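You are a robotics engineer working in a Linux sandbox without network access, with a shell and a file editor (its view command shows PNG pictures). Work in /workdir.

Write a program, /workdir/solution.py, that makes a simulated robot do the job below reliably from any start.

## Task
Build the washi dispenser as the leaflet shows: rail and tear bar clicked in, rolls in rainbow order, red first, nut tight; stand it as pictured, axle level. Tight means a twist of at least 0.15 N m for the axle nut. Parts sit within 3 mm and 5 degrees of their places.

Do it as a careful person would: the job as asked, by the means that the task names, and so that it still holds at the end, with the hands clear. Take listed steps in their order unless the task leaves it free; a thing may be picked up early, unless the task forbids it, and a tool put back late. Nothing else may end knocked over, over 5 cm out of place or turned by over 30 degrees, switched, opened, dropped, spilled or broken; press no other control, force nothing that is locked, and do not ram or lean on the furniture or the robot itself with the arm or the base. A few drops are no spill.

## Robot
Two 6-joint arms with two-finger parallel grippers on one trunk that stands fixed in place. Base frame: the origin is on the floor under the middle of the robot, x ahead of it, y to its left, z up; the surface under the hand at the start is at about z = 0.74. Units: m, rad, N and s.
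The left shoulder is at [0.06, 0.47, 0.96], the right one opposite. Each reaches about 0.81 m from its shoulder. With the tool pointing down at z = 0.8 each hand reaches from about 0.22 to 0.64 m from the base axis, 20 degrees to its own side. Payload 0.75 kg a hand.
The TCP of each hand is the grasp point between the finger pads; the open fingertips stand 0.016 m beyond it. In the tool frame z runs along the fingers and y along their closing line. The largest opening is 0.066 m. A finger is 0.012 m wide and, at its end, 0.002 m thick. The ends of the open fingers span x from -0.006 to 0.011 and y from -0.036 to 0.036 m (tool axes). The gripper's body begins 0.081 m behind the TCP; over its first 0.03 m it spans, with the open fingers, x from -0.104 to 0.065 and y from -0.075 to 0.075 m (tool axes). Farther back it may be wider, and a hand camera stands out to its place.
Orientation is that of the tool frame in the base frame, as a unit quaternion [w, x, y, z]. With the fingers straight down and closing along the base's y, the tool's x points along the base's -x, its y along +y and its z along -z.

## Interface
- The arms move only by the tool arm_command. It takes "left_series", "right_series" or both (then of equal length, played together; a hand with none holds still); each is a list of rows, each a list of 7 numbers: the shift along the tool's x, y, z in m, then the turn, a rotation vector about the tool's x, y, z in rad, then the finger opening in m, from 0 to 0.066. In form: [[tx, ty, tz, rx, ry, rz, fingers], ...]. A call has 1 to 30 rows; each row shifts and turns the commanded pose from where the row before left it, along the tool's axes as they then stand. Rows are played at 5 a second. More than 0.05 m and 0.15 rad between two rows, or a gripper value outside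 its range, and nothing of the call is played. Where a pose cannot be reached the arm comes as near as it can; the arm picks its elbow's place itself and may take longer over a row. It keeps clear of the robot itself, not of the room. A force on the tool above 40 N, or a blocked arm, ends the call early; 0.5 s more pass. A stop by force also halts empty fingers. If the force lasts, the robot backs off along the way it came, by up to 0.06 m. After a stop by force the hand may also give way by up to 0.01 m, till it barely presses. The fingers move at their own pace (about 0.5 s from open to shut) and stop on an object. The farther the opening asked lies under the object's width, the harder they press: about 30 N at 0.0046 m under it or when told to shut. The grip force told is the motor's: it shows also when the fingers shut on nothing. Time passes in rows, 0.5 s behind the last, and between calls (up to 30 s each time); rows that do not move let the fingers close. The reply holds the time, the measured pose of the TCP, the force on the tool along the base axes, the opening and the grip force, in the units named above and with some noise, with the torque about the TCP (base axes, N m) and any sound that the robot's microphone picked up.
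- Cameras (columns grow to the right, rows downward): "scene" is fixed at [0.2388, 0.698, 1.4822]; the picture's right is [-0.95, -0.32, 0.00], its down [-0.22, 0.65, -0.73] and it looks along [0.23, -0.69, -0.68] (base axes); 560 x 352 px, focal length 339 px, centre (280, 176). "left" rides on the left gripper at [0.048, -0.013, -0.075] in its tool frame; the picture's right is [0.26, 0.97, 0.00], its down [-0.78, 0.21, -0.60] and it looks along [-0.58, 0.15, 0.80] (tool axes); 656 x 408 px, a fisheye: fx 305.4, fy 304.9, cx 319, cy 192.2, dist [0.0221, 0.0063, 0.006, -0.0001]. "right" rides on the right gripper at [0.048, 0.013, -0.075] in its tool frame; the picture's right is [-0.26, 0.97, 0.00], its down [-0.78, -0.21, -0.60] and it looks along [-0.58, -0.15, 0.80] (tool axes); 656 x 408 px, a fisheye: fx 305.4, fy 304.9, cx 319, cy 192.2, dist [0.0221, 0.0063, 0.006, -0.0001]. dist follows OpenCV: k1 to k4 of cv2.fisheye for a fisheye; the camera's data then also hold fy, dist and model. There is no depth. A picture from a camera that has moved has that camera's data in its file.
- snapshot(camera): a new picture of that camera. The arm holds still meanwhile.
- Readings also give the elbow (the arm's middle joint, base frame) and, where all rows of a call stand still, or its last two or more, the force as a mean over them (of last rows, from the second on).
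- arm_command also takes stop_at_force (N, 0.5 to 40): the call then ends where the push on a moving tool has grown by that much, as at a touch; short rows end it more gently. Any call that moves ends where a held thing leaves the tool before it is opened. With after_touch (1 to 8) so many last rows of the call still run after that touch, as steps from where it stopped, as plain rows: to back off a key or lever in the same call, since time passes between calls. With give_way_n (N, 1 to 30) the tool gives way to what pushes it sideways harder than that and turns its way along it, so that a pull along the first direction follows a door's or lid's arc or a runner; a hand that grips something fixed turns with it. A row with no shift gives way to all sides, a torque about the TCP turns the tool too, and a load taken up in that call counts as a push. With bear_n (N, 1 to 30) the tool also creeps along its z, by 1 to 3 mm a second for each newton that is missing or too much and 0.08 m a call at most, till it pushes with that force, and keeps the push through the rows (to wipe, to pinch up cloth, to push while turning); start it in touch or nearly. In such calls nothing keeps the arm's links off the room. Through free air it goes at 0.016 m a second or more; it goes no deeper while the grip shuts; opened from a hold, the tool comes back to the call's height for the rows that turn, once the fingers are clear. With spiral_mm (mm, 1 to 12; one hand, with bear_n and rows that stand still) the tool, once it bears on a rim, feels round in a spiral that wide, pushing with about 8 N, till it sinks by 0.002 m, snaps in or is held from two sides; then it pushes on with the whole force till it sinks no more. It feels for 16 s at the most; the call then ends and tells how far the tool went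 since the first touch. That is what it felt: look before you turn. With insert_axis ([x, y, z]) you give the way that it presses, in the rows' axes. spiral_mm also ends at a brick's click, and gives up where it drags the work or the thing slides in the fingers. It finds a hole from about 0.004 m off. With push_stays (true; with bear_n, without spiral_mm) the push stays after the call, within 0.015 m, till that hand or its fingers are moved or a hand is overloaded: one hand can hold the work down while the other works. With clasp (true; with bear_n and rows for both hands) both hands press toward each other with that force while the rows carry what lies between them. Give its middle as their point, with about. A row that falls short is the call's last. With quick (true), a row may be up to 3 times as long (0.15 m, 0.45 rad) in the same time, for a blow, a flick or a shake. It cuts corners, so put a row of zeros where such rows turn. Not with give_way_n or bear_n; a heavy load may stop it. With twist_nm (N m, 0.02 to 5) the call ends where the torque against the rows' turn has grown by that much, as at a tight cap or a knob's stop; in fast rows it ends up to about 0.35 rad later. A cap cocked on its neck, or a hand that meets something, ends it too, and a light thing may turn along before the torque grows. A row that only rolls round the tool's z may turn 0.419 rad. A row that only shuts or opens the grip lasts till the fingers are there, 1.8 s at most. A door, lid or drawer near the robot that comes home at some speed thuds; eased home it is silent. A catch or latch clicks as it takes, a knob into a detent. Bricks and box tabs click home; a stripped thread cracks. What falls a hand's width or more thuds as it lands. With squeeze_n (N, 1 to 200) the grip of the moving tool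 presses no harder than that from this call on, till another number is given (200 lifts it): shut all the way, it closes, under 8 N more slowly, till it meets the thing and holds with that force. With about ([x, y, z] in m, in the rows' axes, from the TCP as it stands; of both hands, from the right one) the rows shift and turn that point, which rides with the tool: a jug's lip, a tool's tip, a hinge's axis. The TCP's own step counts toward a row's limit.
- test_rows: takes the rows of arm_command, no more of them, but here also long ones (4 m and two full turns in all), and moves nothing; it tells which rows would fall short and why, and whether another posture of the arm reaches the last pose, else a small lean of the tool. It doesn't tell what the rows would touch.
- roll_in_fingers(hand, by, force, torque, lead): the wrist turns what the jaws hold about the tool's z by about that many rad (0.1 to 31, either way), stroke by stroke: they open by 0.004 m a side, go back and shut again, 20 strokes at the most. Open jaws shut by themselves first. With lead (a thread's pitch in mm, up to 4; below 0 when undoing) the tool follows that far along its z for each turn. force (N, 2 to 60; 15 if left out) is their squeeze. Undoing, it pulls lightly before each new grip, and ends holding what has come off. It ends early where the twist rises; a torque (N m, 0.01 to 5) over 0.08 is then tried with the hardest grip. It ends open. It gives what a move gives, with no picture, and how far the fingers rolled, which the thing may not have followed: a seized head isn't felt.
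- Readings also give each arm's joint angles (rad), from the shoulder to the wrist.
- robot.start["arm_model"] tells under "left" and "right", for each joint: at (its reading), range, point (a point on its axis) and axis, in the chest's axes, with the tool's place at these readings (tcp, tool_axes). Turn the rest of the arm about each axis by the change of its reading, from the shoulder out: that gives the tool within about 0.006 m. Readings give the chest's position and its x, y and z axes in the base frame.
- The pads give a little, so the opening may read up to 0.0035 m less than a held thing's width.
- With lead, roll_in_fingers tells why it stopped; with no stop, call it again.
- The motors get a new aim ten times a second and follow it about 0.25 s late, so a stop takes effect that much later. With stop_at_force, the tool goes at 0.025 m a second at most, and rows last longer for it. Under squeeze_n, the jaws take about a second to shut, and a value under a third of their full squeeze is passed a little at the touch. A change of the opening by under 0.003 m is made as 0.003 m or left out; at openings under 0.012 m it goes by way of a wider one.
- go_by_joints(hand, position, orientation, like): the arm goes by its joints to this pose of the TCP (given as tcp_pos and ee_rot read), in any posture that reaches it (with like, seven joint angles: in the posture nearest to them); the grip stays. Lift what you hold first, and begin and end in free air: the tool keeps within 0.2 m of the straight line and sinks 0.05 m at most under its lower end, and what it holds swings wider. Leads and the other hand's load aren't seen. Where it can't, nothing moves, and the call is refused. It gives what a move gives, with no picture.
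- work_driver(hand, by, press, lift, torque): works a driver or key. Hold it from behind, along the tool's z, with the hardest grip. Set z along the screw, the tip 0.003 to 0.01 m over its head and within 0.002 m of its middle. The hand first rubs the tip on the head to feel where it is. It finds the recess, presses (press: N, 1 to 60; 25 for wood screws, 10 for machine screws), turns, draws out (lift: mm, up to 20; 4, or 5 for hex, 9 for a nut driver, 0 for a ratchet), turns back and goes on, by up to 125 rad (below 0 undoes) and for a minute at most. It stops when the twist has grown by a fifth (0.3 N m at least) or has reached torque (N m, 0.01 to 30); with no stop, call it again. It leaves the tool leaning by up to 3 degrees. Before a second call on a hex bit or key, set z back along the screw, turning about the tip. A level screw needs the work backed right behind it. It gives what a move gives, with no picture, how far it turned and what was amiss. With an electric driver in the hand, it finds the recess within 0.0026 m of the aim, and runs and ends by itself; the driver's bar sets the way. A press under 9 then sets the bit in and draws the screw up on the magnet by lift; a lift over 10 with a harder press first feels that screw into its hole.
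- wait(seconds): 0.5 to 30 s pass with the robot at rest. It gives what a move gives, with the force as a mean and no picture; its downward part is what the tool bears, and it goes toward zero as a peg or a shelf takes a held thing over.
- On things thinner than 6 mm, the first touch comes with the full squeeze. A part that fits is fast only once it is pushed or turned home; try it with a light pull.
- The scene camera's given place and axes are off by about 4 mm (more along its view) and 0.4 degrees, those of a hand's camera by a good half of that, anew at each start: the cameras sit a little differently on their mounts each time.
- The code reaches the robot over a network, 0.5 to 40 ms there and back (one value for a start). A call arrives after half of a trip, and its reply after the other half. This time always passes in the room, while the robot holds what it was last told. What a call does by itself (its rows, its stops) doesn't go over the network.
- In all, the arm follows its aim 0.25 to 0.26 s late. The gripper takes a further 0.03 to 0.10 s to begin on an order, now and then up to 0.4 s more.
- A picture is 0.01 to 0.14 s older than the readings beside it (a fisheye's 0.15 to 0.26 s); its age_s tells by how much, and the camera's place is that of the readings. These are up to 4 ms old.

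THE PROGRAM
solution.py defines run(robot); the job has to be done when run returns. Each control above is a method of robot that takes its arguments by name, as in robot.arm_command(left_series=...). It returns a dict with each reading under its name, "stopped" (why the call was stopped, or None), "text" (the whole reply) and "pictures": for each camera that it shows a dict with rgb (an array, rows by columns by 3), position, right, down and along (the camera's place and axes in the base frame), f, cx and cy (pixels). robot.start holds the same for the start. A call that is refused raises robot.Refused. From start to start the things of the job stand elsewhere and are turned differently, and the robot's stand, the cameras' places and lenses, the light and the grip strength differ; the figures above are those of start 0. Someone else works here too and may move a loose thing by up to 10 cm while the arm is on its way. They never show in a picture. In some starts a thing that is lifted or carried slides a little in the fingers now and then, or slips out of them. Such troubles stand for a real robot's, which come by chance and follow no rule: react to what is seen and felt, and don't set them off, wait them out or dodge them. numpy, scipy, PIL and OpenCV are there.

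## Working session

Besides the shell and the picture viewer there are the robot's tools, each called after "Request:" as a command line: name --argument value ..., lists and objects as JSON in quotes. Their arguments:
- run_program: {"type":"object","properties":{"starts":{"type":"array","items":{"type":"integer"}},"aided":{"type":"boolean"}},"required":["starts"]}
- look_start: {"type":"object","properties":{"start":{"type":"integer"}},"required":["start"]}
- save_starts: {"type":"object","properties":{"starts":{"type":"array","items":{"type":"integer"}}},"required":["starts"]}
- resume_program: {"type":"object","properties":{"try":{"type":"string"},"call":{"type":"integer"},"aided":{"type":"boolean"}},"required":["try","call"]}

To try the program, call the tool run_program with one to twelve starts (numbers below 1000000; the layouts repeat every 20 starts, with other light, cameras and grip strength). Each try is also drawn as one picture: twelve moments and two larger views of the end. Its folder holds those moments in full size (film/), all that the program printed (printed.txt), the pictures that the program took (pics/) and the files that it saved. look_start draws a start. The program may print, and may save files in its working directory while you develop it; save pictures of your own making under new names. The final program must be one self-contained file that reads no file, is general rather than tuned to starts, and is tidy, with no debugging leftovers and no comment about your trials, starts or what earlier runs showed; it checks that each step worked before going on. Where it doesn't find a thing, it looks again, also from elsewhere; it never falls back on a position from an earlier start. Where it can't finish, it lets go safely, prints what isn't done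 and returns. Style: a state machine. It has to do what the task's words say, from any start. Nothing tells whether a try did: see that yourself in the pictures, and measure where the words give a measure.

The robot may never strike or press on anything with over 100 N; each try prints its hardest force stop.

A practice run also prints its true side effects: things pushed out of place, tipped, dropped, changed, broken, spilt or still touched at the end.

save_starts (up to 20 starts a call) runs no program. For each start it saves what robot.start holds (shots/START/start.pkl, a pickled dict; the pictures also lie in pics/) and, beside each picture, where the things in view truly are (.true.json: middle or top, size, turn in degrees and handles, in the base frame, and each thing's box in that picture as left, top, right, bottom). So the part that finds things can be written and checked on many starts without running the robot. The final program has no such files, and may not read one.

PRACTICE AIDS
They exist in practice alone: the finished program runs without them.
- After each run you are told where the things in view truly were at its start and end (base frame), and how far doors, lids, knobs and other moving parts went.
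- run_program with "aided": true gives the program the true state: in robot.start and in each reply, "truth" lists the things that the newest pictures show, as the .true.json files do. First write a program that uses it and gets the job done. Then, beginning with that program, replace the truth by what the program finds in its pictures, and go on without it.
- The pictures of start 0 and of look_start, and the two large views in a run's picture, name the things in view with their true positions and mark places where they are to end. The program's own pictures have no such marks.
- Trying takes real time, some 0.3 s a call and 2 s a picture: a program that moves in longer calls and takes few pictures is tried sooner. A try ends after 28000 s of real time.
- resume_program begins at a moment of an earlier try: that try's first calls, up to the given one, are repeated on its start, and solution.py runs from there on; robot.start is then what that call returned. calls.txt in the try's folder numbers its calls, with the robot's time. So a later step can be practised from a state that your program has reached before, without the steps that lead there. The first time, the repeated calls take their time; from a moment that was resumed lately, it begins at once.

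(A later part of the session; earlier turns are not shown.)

```bash
cd /workdir; cat src/10_models.py src/25_search.py; cat dev/trace.py
```

```text
# -------------------------------------------------------------------- models

# How the colour changes from just outside an edge to just inside it.
WHITE = (0.0, 0.0, 1.0)
HOLE = (-0.33, -0.33, -0.33)
TRAY_INSIDE = (-1.0, 0.0, 0.3)
BLACK = (-0.5, -0.5, 0.0)
WARM = (0.0, 0.0, 0.0)              # wood or brass, before anything less warm

TAPES = {"red": (0.9, -0.55, -0.35), "orange": (0.8, -0.1, -0.7), "yellow": (0.5, 0.4, -0.9),
         "green": (-0.7, 1.0, -0.3), "blue": (-0.8, 0.0, 0.8), "purple": (0.2, -1.0, 0.8)}
RAINBOW = tuple(TAPES)
HUES = np.array([5, 26, 50, 105, 212, 290]) * DEG

# The dispenser's frame: z along the axle, from the outer face of its plate.
PLATE = np.array([(-62, -31), (30, -31), (30, 11), (14, 25), (-30, 25), (-62, 17)]) * MM
PLATE_THICK = 9 * MM
RAIL_AT = np.array([-37.95, -19.45, 0]) * MM
BAR_AT = np.array([-51.95, 3, 0]) * MM
SOCKET_FLOOR, AXLE_TOP, STUD_TOP = 2 * MM, 101 * MM, 121 * MM
ROD_LENGTH, ROLL_WIDTH, NUT_HEIGHT = 108 * MM, 15 * MM, 11 * MM
LAID = turned(np.pi / 2 * X, PLATE[0, 1] * Y)       # tipped over the plate's straight edge
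TRAYS = ("tape tray", "parts tray")
TRAY_SIZE = np.array([260, 280]) * MM
STANDS = {"foot rail": np.array([-50, 70, 6]) * MM, "tear bar": np.array([50, 70, 6]) * MM}

# The middle between the finger tips, in the tool's frame.
TIPS = np.array([4.2, -0.7, 16]) * MM


def circle(radius, centre=(0, 0, 0), corners=48):
    angles = np.arange(corners) * 2 * np.pi / corners
    return radius * MM * np.c_[np.cos(angles), np.sin(angles)] + np.asarray(centre)[:2]


def box(width, depth, centre=(0, 0, 0)):
    signs = np.array([(-1, -1), (1, -1), (1, 1), (-1, 1)])
    return signs * [width * MM / 2, depth * MM / 2] + np.asarray(centre)[:2]


def edge_rows(points, along, outward, colour):
    """Edge samples, a row each: point, direction, way out of the thing, colour step."""
    return np.hstack([np.broadcast_to(part, np.shape(points)) for part in (points, along, outward, colour)])


class Mark:
    """A convex outline drawn on a face that looks along z."""

    planes = None

    def __init__(self, outline, height, colour, step=2.5):
        self.top, self.colour, self.step = height, colour, step * MM
        self.corners = np.c_[outline, np.zeros(len(outline))]
        sides = np.roll(self.corners, -1, axis=0) - self.corners
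        self.along = unit(sides)
        self.outward = np.cross(self.along, Z)
        if len(outline) > 8:
            count = int(np.clip(length(sides).sum() / self.step, 12, len(outline)))
            samples = [(i * len(outline) // count, 0.5) for i in range(count)]
        else:
            samples = []
            for i, size in enumerate(length(sides)):
                inset = min(3 * MM / size, 0.35)
                shares = np.linspace(inset, 1 - inset, max(2, int(size / self.step)))
                samples += [(i, share) for share in shares]
        self.side, share = map(np.array, zip(*samples))
        self.points = self.corners[self.side] + share[:, None] * sides[self.side]

    def ring(self, height):
        return edge_rows(self.points + height * Z, self.along[self.side], self.outward[self.side], self.colour)

    def edges(self, eye):
        rows = self.ring(self.top)
        return rows[unit(eye - rows[:, :3])[:, 2] > 0.2]


class Slab(Mark):
    """A prism that hides what is behind it and shows the outline of its top."""

    def __init__(self, outline, bottom, top, colour, step=2.5):
        super().__init__(outline, top, colour, step)
        self.bottom = bottom
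        walls = np.c_[self.outward, -np.sum(self.outward * self.corners, axis=1) - 1.5 * MM]
        self.planes = np.vstack([walls[::max(1, len(walls) // 12)], [0, 0, 1, -top], [0, 0, -1, bottom]])


class Post(Slab):
    """A prism that shows its silhouette; `ends` are the heights at which that closes."""

    def __init__(self, outline, bottom, top, colour, ends=(None, None), step=1.5):
        super().__init__(outline, bottom, top, colour, step)
        self.ends = ends

    def edges(self, eye):
        rows = [np.zeros((0, 12))]
        if self.colour is None:
            return rows[0]
        facing = np.sum((eye - self.corners) * self.outward, axis=1) > 0
        heights = np.arange(self.bottom + 3 * MM, self.top - 2 * MM, 3 * MM)
        for i in np.flatnonzero(facing != np.roll(facing, 1)):
            rows.append(edge_rows(self.corners[i] + heights[:, None] * Z, Z,
                                  self.outward[i] + self.outward[i - 1], self.colour))
        for height, end_seen in zip(self.ends, (eye[2] < self.bottom, eye[2] > self.top)):
            if height is not None:
                rows.append(self.ring(height)[facing[self.side] != end_seen])
        return np.vstack(rows)


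class Lid(Mark):
    """The outline of a top, but only where no side face lies behind it in the picture."""

    def edges(self, eye):
        rows = super().edges(eye)
        return rows[np.sum(unit(eye - rows[:, :3]) * rows[:, 6:9], axis=1) < 0.03]


class Hull:
    """A convex lump that only hides things."""

    def __init__(self, points, margin=1.5):
        self.planes = ConvexHull(points).equations - [0, 0, 0, margin * MM]

    def edges(self, eye):
        return np.zeros((0, 12))


class Finger(Hull):
    """A finger on the tool's +y or -y side, with the edges that its own camera sees."""

    def __init__(self, sign, opening):
        self.sign = sign
        tip = [(-0.72, 0, 16), (9.2, 0, 16), (9.18, 1.92, 16), (-0.72, 1.92, 16)]
        root = [(-21.37, 5.83, -40), (20.5, 5.83, -40), (20.31, 26.38, -40), (-21, 26, -40)]
        self.corners = self.place(tip + root, sign, opening)
        super().__init__(self.corners)
        self.planes[self.planes[:, 1] * sign < -0.9, 3] += 1.5 * MM

    @staticmethod
    def place(points, sign, opening):
        return (np.array(points) * MM + opening / 2 * Y) * [1, sign, 1] + TIPS[1] * Y

    def edges(self, eye):
        lines = [(0, 4, np.linspace(0.08, 0.92, 14), -X - self.sign * Y), (0, 1, np.linspace(0.25, 0.75, 5), Z)]
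        if eye[1] * self.sign > 0:
            lines.append((2, 6, np.linspace(0.05, 0.7, 14), X + self.sign * Y))
        rows = []
        for first, last, shares, outward in lines:
            line = self.corners[last] - self.corners[first]
            rows.append(edge_rows(self.corners[first] + shares[:, None] * line, unit(line), outward, BLACK))
        return np.vstack(rows)


def gripper_model(opening):
    knuckle = [(x, y, z) for y in (6, 30) for x, z in ((-22, -38), (21, -38), (31, -50), (-32, -80), (29, -80))]
    return ([Finger(sign, opening) for sign in (-1, 1)]
            + [Hull(Finger.place(knuckle, sign, opening)) for sign in (-1, 1)])


def plate_model(play, bottom=0.0):
    top = bottom + PLATE_THICK
    return [Slab(PLATE, bottom, top, WHITE, step=3), Mark(circle(6 + play, RAIL_AT), top, HOLE, step=2),
            Mark(box(4 + 2 * play, 16 + 2 * play, BAR_AT), top, HOLE, step=2)]


def nut_model(bottom=0.0):
    ends = bottom, bottom + NUT_HEIGHT
    return [Post(circle(11.7), *ends, WARM, ends, 2), Mark(circle(3), ends[1], HOLE, step=1)]


def roll_model(colour):
    return [Post(circle(22), 0, ROLL_WIDTH, None), Lid(circle(22), ROLL_WIDTH, colour),
            Mark(circle(16.5), ROLL_WIDTH, 0.1 - np.array(colour))]


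def dispenser_model():
    heights = PLATE_THICK + ROLL_WIDTH * np.arange(7)
    return [Post(PLATE, 0, PLATE_THICK, None), *plate_model(0.5, AXLE_TOP), *nut_model(AXLE_TOP + PLATE_THICK),
            Post(circle(6, RAIL_AT), PLATE_THICK, AXLE_TOP, None), Post(box(4, 16, BAR_AT), PLATE_THICK, AXLE_TOP, WARM),
            *(Post(circle(22), *ends, colour) for *ends, colour in zip(heights, heights[1:], TAPES.values()))]


def tray_model():
    width, depth = TRAY_SIZE / MM
    walls = [outline for sign in (-1, 1) for outline in (box(5, depth, sign * (width - 5) / 2 * MM * X),
                                                         box(width, 5, sign * (depth - 5) / 2 * MM * Y))]
    return ([Mark(box(width - 10, depth - 10), 11 * MM, TRAY_INSIDE, step=7)]
            + [Post(outline, 0, 11 * MM, None) for outline in walls])


MODELS = {
    "tape tray": tray_model(),
    "parts tray": tray_model() + [Post(box(36, 36, STANDS["foot rail"]), 6 * MM, 31 * MM, None),
                                  Post(box(30, 36, STANDS["tear bar"]), 6 * MM, 31 * MM, None)],
    "axle": plate_model(0.25) + [Post(circle(14), PLATE_THICK, AXLE_TOP, WARM, (PLATE_THICK, 99.5 * MM), 3),
                                 Post(circle(3), AXLE_TOP, STUD_TOP, None)],
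    "foot rail": [Post(circle(6), 0, ROD_LENGTH, WARM, (0.5 * MM, ROD_LENGTH - 0.5 * MM))],
    "tear bar": [Post(box(4, 16), 0, ROD_LENGTH, WARM, (0, ROD_LENGTH))],
    "end plate": plate_model(0.5) + [Mark(circle(3.5), PLATE_THICK, HOLE, step=1.5)],
    "nut": nut_model(),
    **{name: roll_model(colour) for name, colour in TAPES.items()},
    "dispenser": dispenser_model(),
}


@dataclass(frozen=True)
class Part:
    """How a part is handled; lengths in mm, angles in degrees."""

    side: str               # the hand that takes it
    grip: tuple             # where the finger tips go, in the part's frame
    width: float            # what the fingers read when they hold it
    opening: float
    seat: tuple = (0, 0, 0)  # where it is let go, in the dispenser's frame
    mouth: float = 0        # the height at which it starts to go on or in
    facing: float = 0       # the way the hand faces then
    period: float = 0       # the turn after which it looks the same; 0 for a round one
    squeeze: float = 200
    lift: float = 35        # how far it is lifted off its place
    flat: bool = False      # the fingers need its two flat sides


# Other ways than upright in which a thing may lie, and the turn after which it then looks the same.
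RESTS = {"dispenser": [(LAID, 360)]}

PARTS = {
    "axle": Part("right", (0, 0, 88), 27.4, 50, period=360, lift=18),
    "foot rail": Part("right", (0, 0, 76), 10.8, 24, (*RAIL_AT[:2] / MM, 3), 9, 70, lift=50),
    "tear bar": Part("right", (0, 0, 84), 3.2, 16, (*BAR_AT[:2] / MM, 3), 9, 90, 180, lift=50, flat=True),
    **{name: Part("left", (0, 0, 3.5), 43, 56, (0, 0, 9 + 15 * i), 101, 15, squeeze=12)
       for i, name in enumerate(RAINBOW)},
    "end plate": Part("right", (-18, -3, -8), 55, 66, (0, 0, 101), 121, 180, 360, flat=True),
    "nut": Part("right", (0, 0, 2), 22.7, 34, (0, 0, 116), 121, 140),
    "dispenser": Part("right", (-16, -3, 96), 55, 66, facing=180, period=360, lift=18, flat=True),
}


def matches(picture, camera, model, rest, yaws, floor, cell, most=5):
    """The poses on the bench at which a model's outline, seen from above, best matches a picture."""
    rows = np.vstack([part.edges(carry(inverse(rest), 10 * Z)) for part in model])
    points, outward = carry(rest, rows[:, :3]), unit(rows[:, 6:9] @ rest[:2, :3].T)
    height = np.median(points[:, 2])
    level = np.abs(points[:, 2] - height) < 4 * MM
    colours, colour_of = np.unique(rows[level, 9:], axis=0, return_inverse=True)

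    grid = np.stack(np.meshgrid(*(np.arange(*ends, cell) for ends in BENCH), floor + height, indexing="ij"), axis=3)
    pixels = picture.project(carry(inverse(camera), grid[:, :, 0]))
    above, shown = cv2.GaussianBlur(picture.colours(pixels), (0, 0), 0.8), picture.shows(pixels)
    border = int(length(points[:, :2]).max() / cell) + 2
    falls = []
    for colour in colours:
        fall = -np.array(np.gradient(above @ colour if colour.any() else 100 * warmth(above)), np.float32)
        fall *= shown / (np.hypot(*fall) + 3)
        falls.append(np.pad(fall, ((0, 0), (border, border), (border, border))))

    best, best_yaw = np.zeros(shown.shape, np.float32), np.zeros(shown.shape)
    for yaw in yaws:
        turn, score = pose(turn=yaw * Z)[:2, :2], np.zeros_like(best)
        cells = np.rint(points[level, :2] @ turn.T / cell).astype(int) + border
        for (i, j), (a, b), k in zip(cells, outward[level] @ turn.T, colour_of.ravel()):
            fall = falls[k][:, i:i + best.shape[0], j:j + best.shape[1]]
            score += cv2.addWeighted(fall[0], a, fall[1], b, 0)
        best_yaw[score > best] = yaw
        best = np.maximum(best, score)
    peaks = np.argwhere((best > 0) & (best == cv2.dilate(best, np.ones((9, 9)))))
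    peaks = sorted(map(tuple, peaks), key=lambda peak: -best[peak])[:most]
    return [pose(grid[peak][0] - height * Z, best_yaw[peak] * Z) @ rest for peak in peaks]


def tape_colour(picture, roll):
    """The colour of the roll that has this pose in the camera's frame, if the picture shows one."""
    pixels = picture.project(carry(roll, np.c_[circle(19.2), np.full(48, ROLL_WIDTH)]))
    red, green, blue = picture.colours(pixels[None])[0].T
    chroma = (2 * red - green - blue + 1j * np.sqrt(3) * (green - blue)) * picture.shows(pixels)
    if abs(chroma.mean()) < 12:
        return None
    return RAINBOW[np.argmin(np.abs(wrap(HUES - np.angle(chroma.mean()))))]


import pickle,time,traceback,os,sys
np.set_printoptions(precision=1,suppress=True,linewidth=200)
NAMES={'dispenser axle':'axle','dispenser parts tray':'parts tray','axle nut':'nut',**{c+' striped washi roll':c for c in RAINBOW}}
LOG=open('log.txt','w')
def log(*a): print(*a,file=LOG,flush=True)
RESUME=None
class Spy:
    def __init__(s,r):
        s.r=r;s.start=r.start;s.Refused=r.Refused;s.n=0;s.raw={};s.clock=0;s.note(r.start)
    def note(s,o):
        s.clock=o.get('clock',s.clock)
        for t in o.get('truth',[]):
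            n=NAMES.get(t['name'],t['name']);old=s.raw.get(n);s.raw[n]=t
            if old and n in MODELS and G.get('job') and G['job'].world.parents.get(n) is None and length(np.subtract(old['centre'],t['centre']))>.004:
                log('   TRUTH moved #%d'%s.n,n,old['centre'],old['yaw'],'->',s.tell(n))
    def tell(s,n):
        t=s.raw.get(n);return t and '%s yaw %s tilt %s z %s'%(t['centre'][:2],t['yaw'],t['tilt'],t['foot_top_z'])
    def __getattr__(s,name):
        f=getattr(s.r,name)
        def g(**kw):
            s.n+=1
            try: o=f(**kw)
            except s.Refused as e: log('   #%d REFUSED'%s.n,e);raise
            s.note(o)
            extra=[l for l in o['text'].split('\n') if not l.replace('left','right').startswith(('right_tcp','right_ee','right_force','right_mean','right_wrist','right_grip','right_joint','right_elbow','clock','chest','right joints'))]
            if name!='snapshot' and (extra or o['stopped']): log('   #%d TEXT'%s.n,[e.replace('; the commanded pose is now the measured one','').replace('approached as far as the arm can','') for e in extra])
            if name!='snapshot': s.last=o
            return o
        return g
G={}
class Pk(pickle.Pickler):
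    def persistent_id(s,o):
        if isinstance(o,Spy): return 'robot'
        if isinstance(o,State): return 'State.'+o.name
        if isinstance(o,type) and globals().get(o.__name__) is o and o.__module__==Job.__module__: return o.__name__
class Up(pickle.Unpickler):
    def persistent_load(s,k): return G['spy'] if k=='robot' else eval(k)
def overlay(pic,fits,s=2):
    im=cv2.resize(np.clip(pic.image,0,255).astype(np.uint8),None,fx=s,fy=s,interpolation=cv2.INTER_LINEAR)
    for f in fits:
        ok=getattr(f,'found',None)
        for i,u in enumerate(f.pixels):
            c=(0,255,0) if ok is not None and len(ok)==len(f.pixels) and ok[i] else (255,0,255)
            cv2.circle(im,(int((u[0]+.5)*s),int((u[1]+.5)*s)),1,c,-1)
    return im
def patch(cls,name):
    def deco(f):
        old=getattr(cls,name,None)
        if old: setattr(cls,name,lambda *a,**k:f(old,*a,**k))
    return deco
def p6(T): return '%s%s'%(T[:3,3]/MM,turn_of(T)/DEG)
FITS=[]
@patch(World,'fit')
def _(old,s,*a):
    r=old(s,*a);FITS.append(r[0]);return r
@patch(World,'learn')
def _(old,s,sl,fit):
    G['learnt']=fit;return old(s,sl,fit)
@patch(World,'see')
def _(old,s,pic,name,*a,**k):
    FITS.clear();G['learnt']=None;r=old(s,pic,name,*a,**k);n=G['spy'].n
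    if not FITS: log('  see',n,pic.side[0],name,'no guesses');return r
    f=G['learnt'] or max(FITS,key=lambda f:f.support)
    log('  see',n,pic.side[0],name,r,'%d/%.2f/%.1f g%d'%(f.count,f.support,f.surprise,FITS.index(f)),(s.parents[name] or '')[:1],p6(s.anchors[name]),G['spy'].tell(name) if s.parents[name] not in SIDES or not r else '')
    cv2.imwrite('v%04d_%s_%s.jpg'%(n,pic.side[0],name.replace(' ','')),overlay(pic,[f])[...,::-1],[1,80])
    return r
@patch(Arm,'settle')
def _(old,s,goal,point=TIPS,**k):
    n=G['spy'].n;e=s.miss(goal,point)
    try: return old(s,goal,point,**k)
    finally: log('  settle',G['spy'].n,s.side[0],e,'->',s.miss(goal,point),G['spy'].n-n)
MOT=open('motion.txt','w')
@patch(Arm,'follow')
def _(old,s,path,learn=0.0,**k):
    b=s.bias
    try: old(s,path,learn,**k)
    finally: print(G['spy'].n,s.side[0],learn,'q',s.plan.round(2).tolist(),'err',((s.joints-s.plan)*1e3).round().astype(int),'bias',(b*1e3).round().astype(int),'miss',s.miss(s.planned),file=MOT,flush=True)
@patch(Arm,'sink')
def _(old,s,goal,*a,**k):
    n=G['spy'].n;r=old(s,goal,*a,**k);log('  sink',G['spy'].n,s.side[0],s.miss(goal),G['spy'].n-n,s.reply[s.side+'_force']);return r
@patch(Arm,'fingers')
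def _(old,s,w,*a,**k):
    old(s,w,*a,**k)
    if w==0: log('  shut',G['spy'].n,s.side[0],'%.1f'%(s.opening/MM),s.reply[s.side+'_grip_force'])
@patch(Job,'turn_nut')
def _(old,s,*a,**k):
    q=s.right.joints[5];r=old(s,*a,**k);o=G['spy'].last
    log('  turn',G['spy'].n,a,r,'by %.0f'%((s.right.joints[5]-q)/DEG),'%.1f'%(s.right.opening/MM),o['right_wrist_torque'],o['right_force'],G['spy'].tell('nut'));return r
@patch(Bench,'choose_grasp')
def _(old,s,arm,name,*a,**k):
    g=old(s,arm,name,*a,**k);T=s.world.where(name)@g
    log('  grasp',name,'tilt %.0f'%(180-lean_of(T)/DEG),'q',s.world.joints_for(arm.side,T).round(2).tolist());return g
for _n in [n for n in dir(Job) if n.startswith('on_')]:
    @patch(Job,_n)
    def _(old,s):
        try: return old(s)
        except Setback as e: log('SETBACK #%d'%G['spy'].n,str(e)[:50],[G['spy'].tell(n) for n in map(s.load,s.arms) if n],'@',' < '.join(f.name for f in traceback.extract_tb(e.__traceback__)[::-1] if f.name not in('_','<lambda>')));raise
def run(robot):
    spy=G['spy']=Spy(robot)
    try:
        if RESUME and robot.start.get('clock',1)>0:
            cks=[Up(open('/workdir/runs/%s_start%s/ck%04d.pkl'%(*c.split(':')[:2],int(c.split(':')[2])),'rb')).load() for c in RESUME.split()]
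            st=robot.start
            def far(c):
                w=c[0].world
                if 'far_hook' in globals(): return sum(length(np.subtract(c[2][k]['centre'],v['centre'])) for k,v in spy.raw.items() if k in c[2])
                if 'left_tcp_pos' in st: return sum(length(w.chains[k].forward(w.joints[k])[0][:3,3]-st[k+'_tcp_pos']) for k in SIDES)
                return sum(length((w.chains[k].forward(w.joints[k])[0]@w.mounts[k])[:3,3]-p['position']) for k,p in st['pictures'].items() if k in SIDES)
            job,spy.n,spy.raw=c=min(cks,key=far);log('resumed',spy.n,far(c))
            if 'prepare' in globals(): prepare(job)
        else: job=Job(spy)
        G['job']=job;t0=time.time();setbacks=0
        while job.state is not State.DONE:
            pics,job.world.pictures=job.world.pictures,{}
            for a in job.arms: a.reply={k:v for k,v in a.reply.items() if k!='pictures'}
            Pk(open('ck%04d.pkl'%spy.n,'wb')).dump((job,spy.n,spy.raw));job.world.pictures=pics
            log('STATE #%d'%spy.n,job.state.name,job.todo[:1],'clock %.0f real %.0f cpu %.0f'%(spy.clock,time.time()-t0,time.process_time()))
            setbacks+=job.state is State.RECOVER
            if setbacks>globals().get('MOST',99) or globals().get('STOP',lambda j:0)(job): print('halt');break
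            job.step()
        log('END #%d'%spy.n,job.todo,'setbacks',setbacks,'clock %.0f real %.0f'%(spy.clock,time.time()-t0))
        for n in PARTS: log('  final',n,spy.tell(n))
    except Exception: log(traceback.format_exc());print('EXC')
```

```bash
cd /workdir; cat src/20_vision.py
```

```text
# -------------------------------------------------------------------- vision

class Picture:
    """A picture of a hand's fisheye camera."""

    def __init__(self, side, data):
        self.side = side
        self.image = cv2.GaussianBlur(np.asarray(data["rgb"], np.float32), (0, 0), 0.7)
        self.focal = np.array([data["f"], data["fy"]])
        self.centre = np.array([data["cx"], data["cy"]])
        self.lens = np.r_[np.asarray(data["dist"])[::-1], 1.0]
        self.size = np.array(self.image.shape[1::-1])

    def project(self, points):
        """The pixels of points that are given in the camera's frame."""
        radius = length(points[..., :2]) + 1e-12
        angle = np.arctan2(radius, points[..., 2])
        scale = angle * np.polyval(self.lens, angle ** 2) / radius
        return points[..., :2] * scale[..., None] * self.focal + self.centre

    def shows(self, pixels):
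        return (np.all((pixels > 4) & (pixels < self.size - 5), axis=-1)
                & (length((pixels - self.centre) / self.focal) < 1.02))

    def colours(self, pixels):
        return cv2.remap(self.image, pixels.astype(np.float32), None, cv2.INTER_LINEAR,
                         borderMode=cv2.BORDER_REPLICATE)

    def steps(self, pixels, normals, colours, reach):
        """The three best colour steps across each edge sample: offset, height and brighter side."""
        offsets = np.arange(-reach - 3, reach + 3.1, 0.5)
        line = pixels[:, None] + offsets[:, None] * normals[:, None]
        sideways = (normals[:, ::-1] * [1, -1])[:, None]
        profile = sum(self.colours(line + k * sideways) for k in (-1, 0, 1)) / 3
        change = profile[:, 3:-7] - profile[:, 7:-3]
        height = np.einsum("ijk,ik->ij", change, colours)
        warmer = warmth(profile[:, :-10]) - warmth(profile[:, 10:])
        warm = ~colours.any(axis=1)
        height[warm] = 0.7 * length(change[warm])
        before, here, after = height[:, :-2], height[:, 1:-1], height[:, 2:]
        peaks = here * ((here >= before) & (here > after) & (here > 4))
        peaks[warm] *= np.clip(warmer[warm, 1:-1] / 0.1 - 0.3, 0, 1)
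        best = np.arange(len(pixels))[:, None], np.argsort(-peaks, axis=1)[:, :3]
        bend = np.minimum(before[best] - 2 * here[best] + after[best], -1e-6)
        place = offsets[6:-6][best[1]] + np.clip(0.25 * (before[best] - after[best]) / bend, -0.5, 0.5)
        return place, peaks[best], np.tanh(change[:, 1:-1].mean(axis=2)[best] / 20)


def warmth(colours):
    return np.log((colours[..., 0] + 15) / (colours[..., 2] + 15))


def hidden(points, planes):
    """Which points have a convex solid between them and the origin."""
    at_point = points @ planes[:, :3].T + planes[:, 3]
    at_eye = planes[:, 3]
    crossing = at_point / (at_point - at_eye + 1e-12)
    enter = np.max(np.where(at_point > 0, crossing, 0.004), axis=1)
    leave = np.min(np.where(at_eye > 0, crossing, 1.0), axis=1)
    return (enter < leave) & ~np.any((at_point > 0) & (at_eye > 0), axis=1)


class Fit:
    """Fits a model to the edges of a picture, starting from an unsure pose in the camera's frame.

    Afterwards `change` and `covariance` tell the pose, `count` how many edge samples were in
    view, `support` what share of them was found, and `ends` the same of those that tell its z.
    """

    BLOOM = 0.25    # px by which bright things may look larger than they are

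    def __init__(self, picture, model, start, covariance, solids, reach):
        self.picture, self.model, self.start, self.solids = picture, model, start, solids
        self.prior = covariance + 1e-12 * np.eye(6)
        self.change, self.covariance, self.support, self.ends = np.zeros(6), self.prior, 0.0, 0.0
        self.sample()
        if self.count < 10:
            return
        unsure = np.sqrt(np.max(np.sum(self.slopes @ self.prior * self.slopes, axis=1)))
        reach = int(np.clip(3 * unsure + 1, 3, reach))
        while reach > 3 and self.count >= 10:
            self.guess(reach)
            reach //= 3
        for width in (1.5, 1.0, 0.6):
            self.sample()
            if self.count >= 10:
                self.refine(width)
        if self.count < 10:
            self.support = 0.0

    @property
    def surprise(self):
        return np.sqrt(self.change @ np.linalg.solve(self.prior, self.change))

    def sample(self):
        """Projects the edges in view and works out how the pose moves them."""
        frame = self.start @ pose(self.change[:3], self.change[3:])
        eye = inverse(frame)[:3, 3]
        parts = [part.edges(eye) for part in self.model]
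        owner = np.repeat(np.arange(len(parts)), [len(rows) for rows in parts])
        rows = np.vstack(parts)
        points = carry(frame, rows[:, :3])
        seen = self.picture.shows(self.picture.project(points))
        for planes in self.solids:
            seen[seen] = ~hidden(points[seen], planes)
        for i, part in enumerate(self.model):
            if part.planes is not None:
                seen[seen] = ~hidden(points[seen], part.planes @ inverse(frame)) | (owner[seen] == i)
        rows, points = rows[seen], points[seen]
        self.count, self.colours = len(rows), rows[:, 9:]
        self.pixels = self.picture.project(points)
        lens = np.stack([self.picture.project(points + 1e-5 * axis) - self.pixels
                         for axis in frame[:3, :3].T], axis=2) / 1e-5
        normals = unit(np.einsum("ijk,ik->ij", lens, rows[:, 3:6]))[:, ::-1] * [1, -1]
        slopes = np.einsum("ij,ijk->ik", normals, lens)
        sign = np.sign(np.sum(slopes * rows[:, 6:9], axis=1))[:, None]
        self.normals = normals * sign
        self.slopes = np.c_[slopes, np.cross(rows[:, :3], slopes)] * sign

    def guess(self, reach, trials=300):
        """Tries random sets of matches that agree with each other, and keeps the best pose."""
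        place, height, _ = self.picture.steps(self.pixels, self.normals, self.colours, reach)
        place = place + (self.slopes @ self.change)[:, None]
        worth = height / (height + 15)
        if not worth.any():
            return
        chance, every = np.random.default_rng(0), np.arange(trials)
        change, covariance = np.zeros((trials, 6)), np.tile(self.prior, (trials, 1, 1))
        for _ in range(14):
            i = chance.choice(self.count, trials, p=worth[:, 0].astype(float) / worth[:, 0].sum(dtype=float))
            gain = np.einsum("tij,tj->ti", covariance, self.slopes[i])
            variance = np.sum(gain * self.slopes[i], axis=1) + 0.4
            miss = place[i] - np.sum(self.slopes[i] * change, axis=1)[:, None]
            odds = worth[i] * (miss ** 2 < 9 * variance[:, None]) * chance.uniform(0.3, 1, (trials, 3))
            weight = odds.any(axis=1) / variance
            change += gain * (weight * miss[every, odds.argmax(axis=1)])[:, None]
            covariance -= np.einsum("ti,tj,t->tij", gain, gain, weight)
        change[0] = self.change
        miss = place - (change @ self.slopes.T)[:, :, None]
        score = np.max(worth / (1 + miss ** 2), axis=2).sum(axis=1)
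        score -= 0.2 * np.sum(change * np.linalg.solve(self.prior, change.T).T, axis=1)
        self.change = change[score.argmax()]
        self.sample()

    def refine(self, width):
        """Robust least squares on the nearest colour steps."""
        place, height, brighter = self.picture.steps(self.pixels, self.normals, self.colours, 3)
        best = np.arange(self.count), np.argmax(np.sqrt(height) / (1 + (place / 2 / width) ** 2), axis=1)
        place, height = place[best] + self.slopes @ self.change, height[best]
        slopes = np.c_[self.slopes, brighter[best]]
        prior = np.zeros((7, 7))
        prior[:6, :6], prior[6, 6] = np.linalg.inv(self.prior), self.BLOOM ** -2
        trust = height ** 2 / (0.5 * height ** 2 + 40)
        state = np.r_[self.change, 0]
        for _ in range(4):
            weight = trust / (1 + ((place - slopes @ state) / width) ** 2 / 2) ** 2
            covariance = np.linalg.inv(prior + slopes.T @ (slopes * weight[:, None]))
            state = covariance @ slopes.T @ (weight * place)
        self.found = (np.abs(place - slopes @ state) < 1.0) & (height > 4)
        self.change, self.covariance = state[:6], covariance[:6, :6]
        ends = np.abs(self.slopes[:, 2]) > 0.1 * length(self.slopes[:, :3])
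        self.support, self.ends = self.found.sum() / (self.count + 4), self.found[ends].sum() / (ends.sum() + 3)


class World:
    """A Kalman filter over the arms' errors and the poses of the things.

    The state of an arm: joint offsets, sag, the seat of its camera, and the play of its hand,
    which is new after each move. A thing stands in the room or rides on a hand or another thing.
    """

    OFFSET, SAG, SEAT, PLAY = (np.arange(6) + 6 * i for i in range(4))
    ARM_SIGMA = np.r_[np.array([1, 0.7, 0.8, 3, 3, 3]) * DEG, 0, 0.015, 0.015, 0.03, 0.03, 0,
                      [2.5 * MM] * 3, [0.25 * DEG] * 3, [0.5 * MM] * 3, [0.15 * DEG] * 3]

    def __init__(self, start):
        self.slots = {name: np.arange(24) + 24 * i for i, name in enumerate(SIDES)}
        self.slots.update({name: np.arange(6) + 48 + 6 * i for i, name in enumerate(MODELS)})
        self.state = np.zeros(48 + 6 * len(MODELS))
        self.covariance = np.diag(np.r_[self.ARM_SIGMA, self.ARM_SIGMA, np.zeros(6 * len(MODELS))] ** 2)
        self.parents, self.anchors, self.models = {}, {}, dict(MODELS)
        self.chains, self.mounts, self.joints, self.openings = {}, {}, {}, {}
        for side in SIDES:
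            self.chains[side] = Chain(np.add(start["chest position"], start["arm_model"][side]["point"][1]))
            camera, mount = start["pictures"][side], np.eye(4)
            mount[:3] = np.transpose([camera[key] for key in ("right", "down", "along", "position")])
            mount = inverse(self.tool_reading(start, side)) @ mount
            self.mounts[side] = pose(mount[:3, 3], turn_of(mount))
            self.joints[side] = np.zeros(6)
        self.read(start)

    @staticmethod
    def tool_reading(reply, side):
        quaternion = np.roll(reply[side + "_ee_rot"], -1)
        return pose(reply[side + "_tcp_pos"], Rotation.from_quat(quaternion).as_rotvec())

    def read(self, reply):
        """Takes in the motors' readings."""
        self.pictures = {}
        for side in SIDES:
            joints = self.chains[side].solve(self.tool_reading(reply, side))
            kept = np.exp(-0.3 - length(joints - self.joints[side]) / 0.5)
            play = self.slots[side][self.PLAY]
            self.state[play] *= kept
            self.covariance[play] *= kept
            self.covariance[:, play] *= kept
            self.covariance[play, play] += (1 - kept ** 2) * self.ARM_SIGMA[self.PLAY] ** 2
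            self.joints[side], self.openings[side] = joints, reply[side + "_gripper_width"]
            self.models[side] = gripper_model(self.openings[side])

    def hand(self, side, joints):
        """The true pose of a tool at these readings, its joints' motions, and the levers of its weight."""
        own, chain = self.state[self.slots[side]], self.chains[side]
        tool, screws = chain.forward(joints)
        levers = -(screws[:3].T + np.cross(screws[3:].T, carry(tool, -0.11 * Z)))[:, 2]
        tool, screws = chain.forward(joints + own[self.OFFSET] + own[self.SAG] * levers)
        return tool @ pose(*own[self.PLAY].reshape(2, 3)), screws, levers

    def joints_for(self, side, tool):
        """The readings at which a tool truly has this pose."""
        chain = self.chains[side]
        joints = wanted = chain.solve(tool, least_bend=0.42)
        for _ in range(3):
            joints = wrap(joints + wanted - chain.solve(self.hand(side, joints)[0]))
        return joints

    def trace(self, name):
        """The pose of a hand or a thing, and how it moves with the filter's state."""
        slopes = np.zeros((6, len(self.state)))
        if name is None:
            return np.eye(4), slopes
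        slots = self.slots[name]
        if name in SIDES:
            frame, screws, levers = self.hand(name, self.joints[name])
            slopes[:, slots[self.OFFSET]], slopes[:, slots[self.SAG]] = screws, screws * levers
            slopes[:, slots[self.PLAY]] = adjoint(frame)
            return frame, slopes
        return self.trace_on(self.parents[name], self.anchors[name], slots)

    def trace_on(self, parent, anchor, slots):
        frame, slopes = self.trace(parent)
        frame = frame @ anchor @ pose(*self.state[slots].reshape(2, 3))
        slopes[:, slots] = adjoint(frame)
        return frame, slopes

    def camera(self, side):
        return self.trace_on(side, self.mounts[side], self.slots[side][self.SEAT])

    def where(self, name, within=None):
        return inverse(self.trace(within)[0]) @ self.trace(name)[0]

    def doubt(self, name, within=None):
        """The standard deviations of a thing's pose, along and about its own axes."""
        frame, slopes = self.trace(name)
        slopes = adjoint(inverse(frame)) @ (slopes - self.trace(within)[1])
        return np.sqrt(np.diag(slopes @ self.covariance @ slopes.T))

    def put(self, name, frame, covariance, parent=None):
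        """Starts a thing anew at a pose in its parent's frame."""
        slots = self.slots[name]
        self.parents[name], self.anchors[name] = parent, frame
        self.state[slots] = self.covariance[slots] = self.covariance[:, slots] = 0
        self.loosen(name, covariance)

    def loosen(self, name, covariance):
        self.covariance[np.ix_(self.slots[name], self.slots[name])] += covariance

    def forget(self, name):
        self.anchors.pop(name, None)

    def knows(self, name):
        return name in self.anchors

    def solids(self, frame, but):
        """The solid parts of all hands and things but some, as planes in a frame."""
        result = []
        for name in (*SIDES, *self.anchors):
            if name not in but:
                back = inverse(self.where(name)) @ frame
                result += [part.planes @ back for part in self.models[name] if part.planes is not None]
        return result

    def fit(self, picture, name, reach):
        """Fits a thing to a picture without believing the result yet."""
        (camera, camera_slopes), (frame, slopes) = self.camera(picture.side), self.trace(name)
        slopes = adjoint(inverse(frame)) @ (slopes - camera_slopes)
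        fit = Fit(picture, self.models[name], inverse(camera) @ frame, slopes @ self.covariance @ slopes.T,
                  self.solids(camera, but=[name]), reach)
        return fit, slopes

    def see_fingers(self, picture):
        fit, slopes = self.fit(picture, picture.side, 30)
        if fit.support > 0.5:
            self.learn(slopes, fit)

    def see(self, picture, name, guesses, support=0.45, reach=16):
        """Learns from a picture where a thing is. None if it is out of view, False if it does not show.

        Each guess is a pose in the parent's frame and a further doubt. The first is the likeliest.
        """
        before = chosen = self.anchors[name], self.covariance
        best, most, in_view = None, 0.0, False
        for rank, (anchor, doubt) in enumerate(guesses):
            self.anchors[name], self.covariance = anchor, before[1].copy()
            self.loosen(name, doubt)
            fit, slopes = self.fit(picture, name, reach)
            in_view |= rank == 0 and fit.count >= 30
            worth = fit.support + 0.4 * fit.ends - 0.14 * (rank > 0)
            if worth > most and fit.support > support and fit.count >= 16 and fit.surprise < 6:
                most, best, chosen = worth, (slopes, fit), (anchor, self.covariance)
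        self.anchors[name], self.covariance = chosen
        if best:
            self.learn(*best)
            return True
        return False if in_view else None

    def learn(self, slopes, fit):
        """Passes on to the whole state what a fit has told about one pose."""
        gain = np.linalg.solve(fit.prior, slopes @ self.covariance).T
        self.state += gain @ fit.change
        self.covariance -= gain @ (fit.prior - fit.covariance) @ gain.T
        self.covariance = (self.covariance + self.covariance.T) / 2
        for thing in self.anchors:
            self.anchors[thing] = self.anchors[thing] @ pose(*self.state[self.slots[thing]].reshape(2, 3))
            self.state[self.slots[thing]] = 0

    def gap(self, tray, points):
        """How far points are outside a tray, seen from above."""
        return np.max(np.abs(carry(inverse(self.where(tray)), points)[..., :2]) - TRAY_SIZE / 2, axis=-1)

    def floor(self, point):
        return MAT if any(self.knows(tray) and self.gap(tray, point) < 0 for tray in TRAYS) else TABLE
```

```bash
cd /workdir; ls runs | tail -30; for s in 1 7; do echo == $s; grep -n -E "turn|SETBACK|STATE.*(TIGHT|MAKE)|TEXT" runs/035_start$s/log.txt | tail -45 | cut -c1-230; done
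```

```text
031_start11
031_start13
031_start16
031_start3
031_start5
032_start5
033_start0
034_start0
034_start11
034_start13
034_start16
034_start2
034_start3
034_start5
034_start8
035_start1
035_start10
035_start12
035_start14
035_start15
035_start17
035_start18
035_start19
035_start4
035_start6
035_start7
035_start9
036_start12
036_start7
037_start4
== 1
76:   #117 TEXT ['heard: snap']
130:   #186 TEXT ['heard: snap']
371:STATE #473 TIGHTEN [] clock 624 real 891 cpu 41
381:  turn 491 (0.17, 208) False by 208 34.5 [0.0, -0.04, -0.03] [0.1, 1.0, 0.0] [0.35, -0.028] yaw 119.0 tilt 0 z [0.855, 0.866]
386:  turn 499 (0.17, 208) False by 208 33.6 [-0.03, -0.03, 0.01] [0.7, 0.5, -0.3] [0.35, -0.028] yaw -89.0 tilt 0 z [0.855, 0.866]
391:  turn 506 (0.17, 208) False by 207 33.6 [0.0, -0.04, 0.0] [0.5, 0.5, 0.2] [0.35, -0.028] yaw 62.0 tilt 0 z [0.854, 0.865]
396:  turn 513 (0.17, 208) False by 208 33.6 [0.0, 0.0, 0.02] [1.1, 0.6, -0.4] [0.35, -0.028] yaw -147.0 tilt 0 z [0.854, 0.865]
401:  turn 521 (0.17, 208) False by 207 33.6 [-0.03, -0.04, 0.0] [1.0, 0.7, 0.7] [0.351, -0.027] yaw 5.0 tilt 0 z [0.853, 0.864]
406:  turn 528 (0.17, 208) False by 208 33.9 [-0.02, 0.02, 0.02] [1.4, 0.8, 0.1] [0.351, -0.027] yaw 156.0 tilt 0 z [0.852, 0.863]
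411:  turn 536 (0.17, 208) False by 207 33.9 [-0.02, 0.01, 0.0] [0.7, 1.2, 0.1] [0.351, -0.027] yaw -51.0 tilt 0 z [0.852, 0.863]
416:  turn 544 (0.17, 208) False by 207 33.9 [0.0, -0.02, 0.0] [0.5, 0.7, 0.5] [0.352, -0.027] yaw 102.0 tilt 0 z [0.851, 0.862]
421:  turn 551 (0.17, 208) False by 208 33.9 [-0.04, -0.04, 0.03] [0.9, 0.6, 0.1] [0.352, -0.027] yaw -106.0 tilt 0 z [0.851, 0.862]
426:  turn 558 (0.17, 208) False by 208 33.9 [-0.06, -0.02, 0.0] [-0.1, 1.0, 0.0] [0.352, -0.026] yaw 48.0 tilt 1 z [0.85, 0.862]
431:  turn 566 (0.17, 208) False by 207 33.6 [-0.02, 0.03, 0.02] [0.5, 0.2, -0.3] [0.352, -0.026] yaw -126.0 tilt 0 z [0.85, 0.861]
437:   #572 TEXT ['stopped in row 15 (right hand): the held thing left the tool']
438:SETBACK #572 the right hand was stopped: stopped in row 15 (rig [] @ check < send < follow < move < turn_nut < on_tighten
440:STATE #582 TIGHTEN [] clock 912 real 1568 cpu 46
450:   #600 TEXT ['stopped in row 18 (right hand): the held thing left the tool']
451:SETBACK #600 the right hand was stopped: stopped in row 18 (rig [] @ check < send < follow < move < turn_nut < on_tighten
453:STATE #610 TIGHTEN [] clock 963 real 1681 cpu 47
463:  turn 629 (0.17, 208) False by 207 33.6 [-0.09, 0.01, 0.04] [4.3, 6.6, -1.7] [0.347, -0.026] yaw -144.0 tilt 0 z [0.85, 0.861]
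469:   #635 TEXT ['stopped in row 23 (right hand): the held thing left the tool']
470:SETBACK #635 the right hand was stopped: stopped in row 23 (rig [] @ check < send < follow < move < turn_nut < on_tighten
472:STATE #645 TIGHTEN [] clock 1042 real 1870 cpu 49
482:  turn 664 (0.17, 208) False by 208 33.6 [-0.09, 0.02, 0.07] [5.9, 8.2, -1.4] [0.354, -0.021] yaw -145.0 tilt 0 z [0.85, 0.861]
488:   #671 TEXT ['stopped in row 24 (right hand): the held thing left the tool']
489:SETBACK #671 the right hand was stopped: stopped in row 24 (rig [] @ check < send < follow < move < turn_nut < on_tighten
491:STATE #681 TIGHTEN [] clock 1121 real 2125 cpu 50
502:  turn 700 (0.17, 208) False by 207 33.9 [0.02, -0.08, 0.01] [-0.3, -0.1, 0.1] [0.367, -0.011] yaw -147.0 tilt 0 z [0.85, 0.861]
508:   #707 TEXT ['stopped in row 15 (right hand): the held thing left the tool']
509:SETBACK #707 the right hand was stopped: stopped in row 15 (rig [] @ check < send < follow < move < turn_nut < on_tighten
511:STATE #717 TIGHTEN [] clock 1198 real 2360 cpu 52
522:   #736 TEXT ['stopped in row 24 (right hand): the held thing left the tool']
523:SETBACK #736 the right hand was stopped: stopped in row 24 (rig [] @ check < send < follow < move < turn_nut < on_tighten
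== 7
78:   #136 TEXT ['heard: snap']
120:   #195 TEXT ['heard: snap']
363:STATE #501 TIGHTEN [] clock 681 real 957 cpu 40
373:  turn 520 (0.17, 208) False by 208 33.7 [-0.06, 0.09, 0.03] [4.8, 7.8, -1.2] [0.313, -0.024] yaw -6.0 tilt 0 z [0.855, 0.866]
378:  turn 529 (0.17, 208) False by 207 33.7 [0.0, -0.03, 0.09] [3.9, 5.6, -1.4] [0.314, -0.024] yaw 149.0 tilt 0 z [0.855, 0.866]
383:  turn 536 (0.17, 208) False by 207 33.7 [-0.07, 0.01, 0.1] [5.1, 8.0, -0.7] [0.314, -0.023] yaw -58.0 tilt 0 z [0.854, 0.865]
388:  turn 544 (0.17, 208) False by 207 33.7 [0.0, 0.07, 0.05] [5.1, 7.7, -0.7] [0.315, -0.023] yaw 94.0 tilt 0 z [0.854, 0.865]
393:  turn 551 (0.17, 208) False by 208 33.7 [0.11, -0.03, 0.0] [3.0, 4.3, -1.6] [0.315, -0.022] yaw -115.0 tilt 0 z [0.853, 0.864]
398:  turn 559 (0.17, 208) False by 208 33.7 [-0.01, 0.07, 0.05] [5.2, 8.3, -1.0] [0.315, -0.022] yaw 37.0 tilt 0 z [0.852, 0.863]
403:  turn 568 (0.17, 208) False by 208 33.7 [0.06, 0.03, 0.05] [4.2, 5.3, -2.3] [0.315, -0.022] yaw -171.0 tilt 0 z [0.852, 0.863]
408:  turn 575 (0.17, 208) False by 207 34.0 [-0.04, -0.06, 0.1] [6.2, 7.3, -1.2] [0.316, -0.023] yaw -19.0 tilt 0 z [0.851, 0.862]
413:  turn 582 (0.17, 208) False by 208 34.0 [0.0, 0.06, -0.01] [4.7, 8.0, -1.0] [0.316, -0.022] yaw 134.0 tilt 0 z [0.851, 0.862]
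418:  turn 590 (0.17, 208) False by 207 34.0 [0.06, 0.01, 0.08] [5.2, 7.5, -1.9] [0.316, -0.022] yaw -73.0 tilt 0 z [0.85, 0.861]
423:   #597 TEXT ['stopped in row 26 (right hand): the torque grew by the amount asked']
424:  turn 598 (0.17, 208) True by 198 33.7 [0.01, -0.05, -0.06] [-0.6, -1.3, 0.6] [0.316, -0.022] yaw 103.0 tilt 0 z [0.85, 0.861]
429:   #606 TEXT ['stopped in row 20 (right hand): the held thing left the tool']
430:SETBACK #606 the right hand was stopped: stopped in row 20 (rig [] @ check < send < follow < move < turn_nut < on_tighten
432:STATE #616 TIGHTEN [] clock 974 real 1600 cpu 46
443:  turn 636 (0.17, 208) False by 207 34.3 [-0.06, -0.01, 0.07] [2.7, 3.9, -2.2] [0.326, -0.014] yaw 95.0 tilt 0 z [0.85, 0.861]
448:  turn 644 (0.17, 208) False by 208 33.7 [-0.01, 0.07, 0.06] [5.3, 7.9, -1.2] [0.324, -0.016] yaw 92.0 tilt 0 z [0.85, 0.861]
454:   #650 TEXT ['stopped in row 14 (right hand): the held thing left the tool']
455:SETBACK #650 the right hand was stopped: stopped in row 14 (rig [] @ check < send < follow < move < turn_nut < on_tighten
457:STATE #660 TIGHTEN [] clock 1072 real 1853 cpu 47
467:  turn 682 (0.17, 208) False by 207 34.3 [-0.08, -0.01, 0.08] [-1.1, -3.4, -2.3] [0.319, -0.017] yaw 86.0 tilt 0 z [0.85, 0.861]
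472:   #689 TEXT ['stopped in row 3 (right hand): the torque grew by the amount asked']
473:  turn 690 (0.17, 208) True by 7 33.7 [0.02, -0.04, -0.08] [-0.6, -2.4, -0.3] [0.319, -0.018] yaw 86.0 tilt 0 z [0.85, 0.861]
478:   #695 TEXT ['stopped in row 3 (right hand): the torque grew by the amount asked']
479:  turn 696 (0.17, 208) True by 7 33.7 [0.05, -0.03, -0.06] [-1.5, -1.1, 0.3] [0.319, -0.018] yaw 86.0 tilt 0 z [0.85, 0.861]
484:  turn 703 (0.34, 50) False by 47 34.0 [0.04, -0.11, 0.06] [-3.6, -6.1, -0.1] [0.318, -0.018] yaw 85.0 tilt 0 z [0.85, 0.861]
489:  turn 709 (0.34, 50) False by 48 34.0 [0.02, -0.1, 0.1] [-3.8, -5.8, 0.7] [0.318, -0.018] yaw 84.0 tilt 0 z [0.85, 0.861]
490:STATE #709 MAKE_ROOM [] clock 1157 real 2126 cpu 50
```

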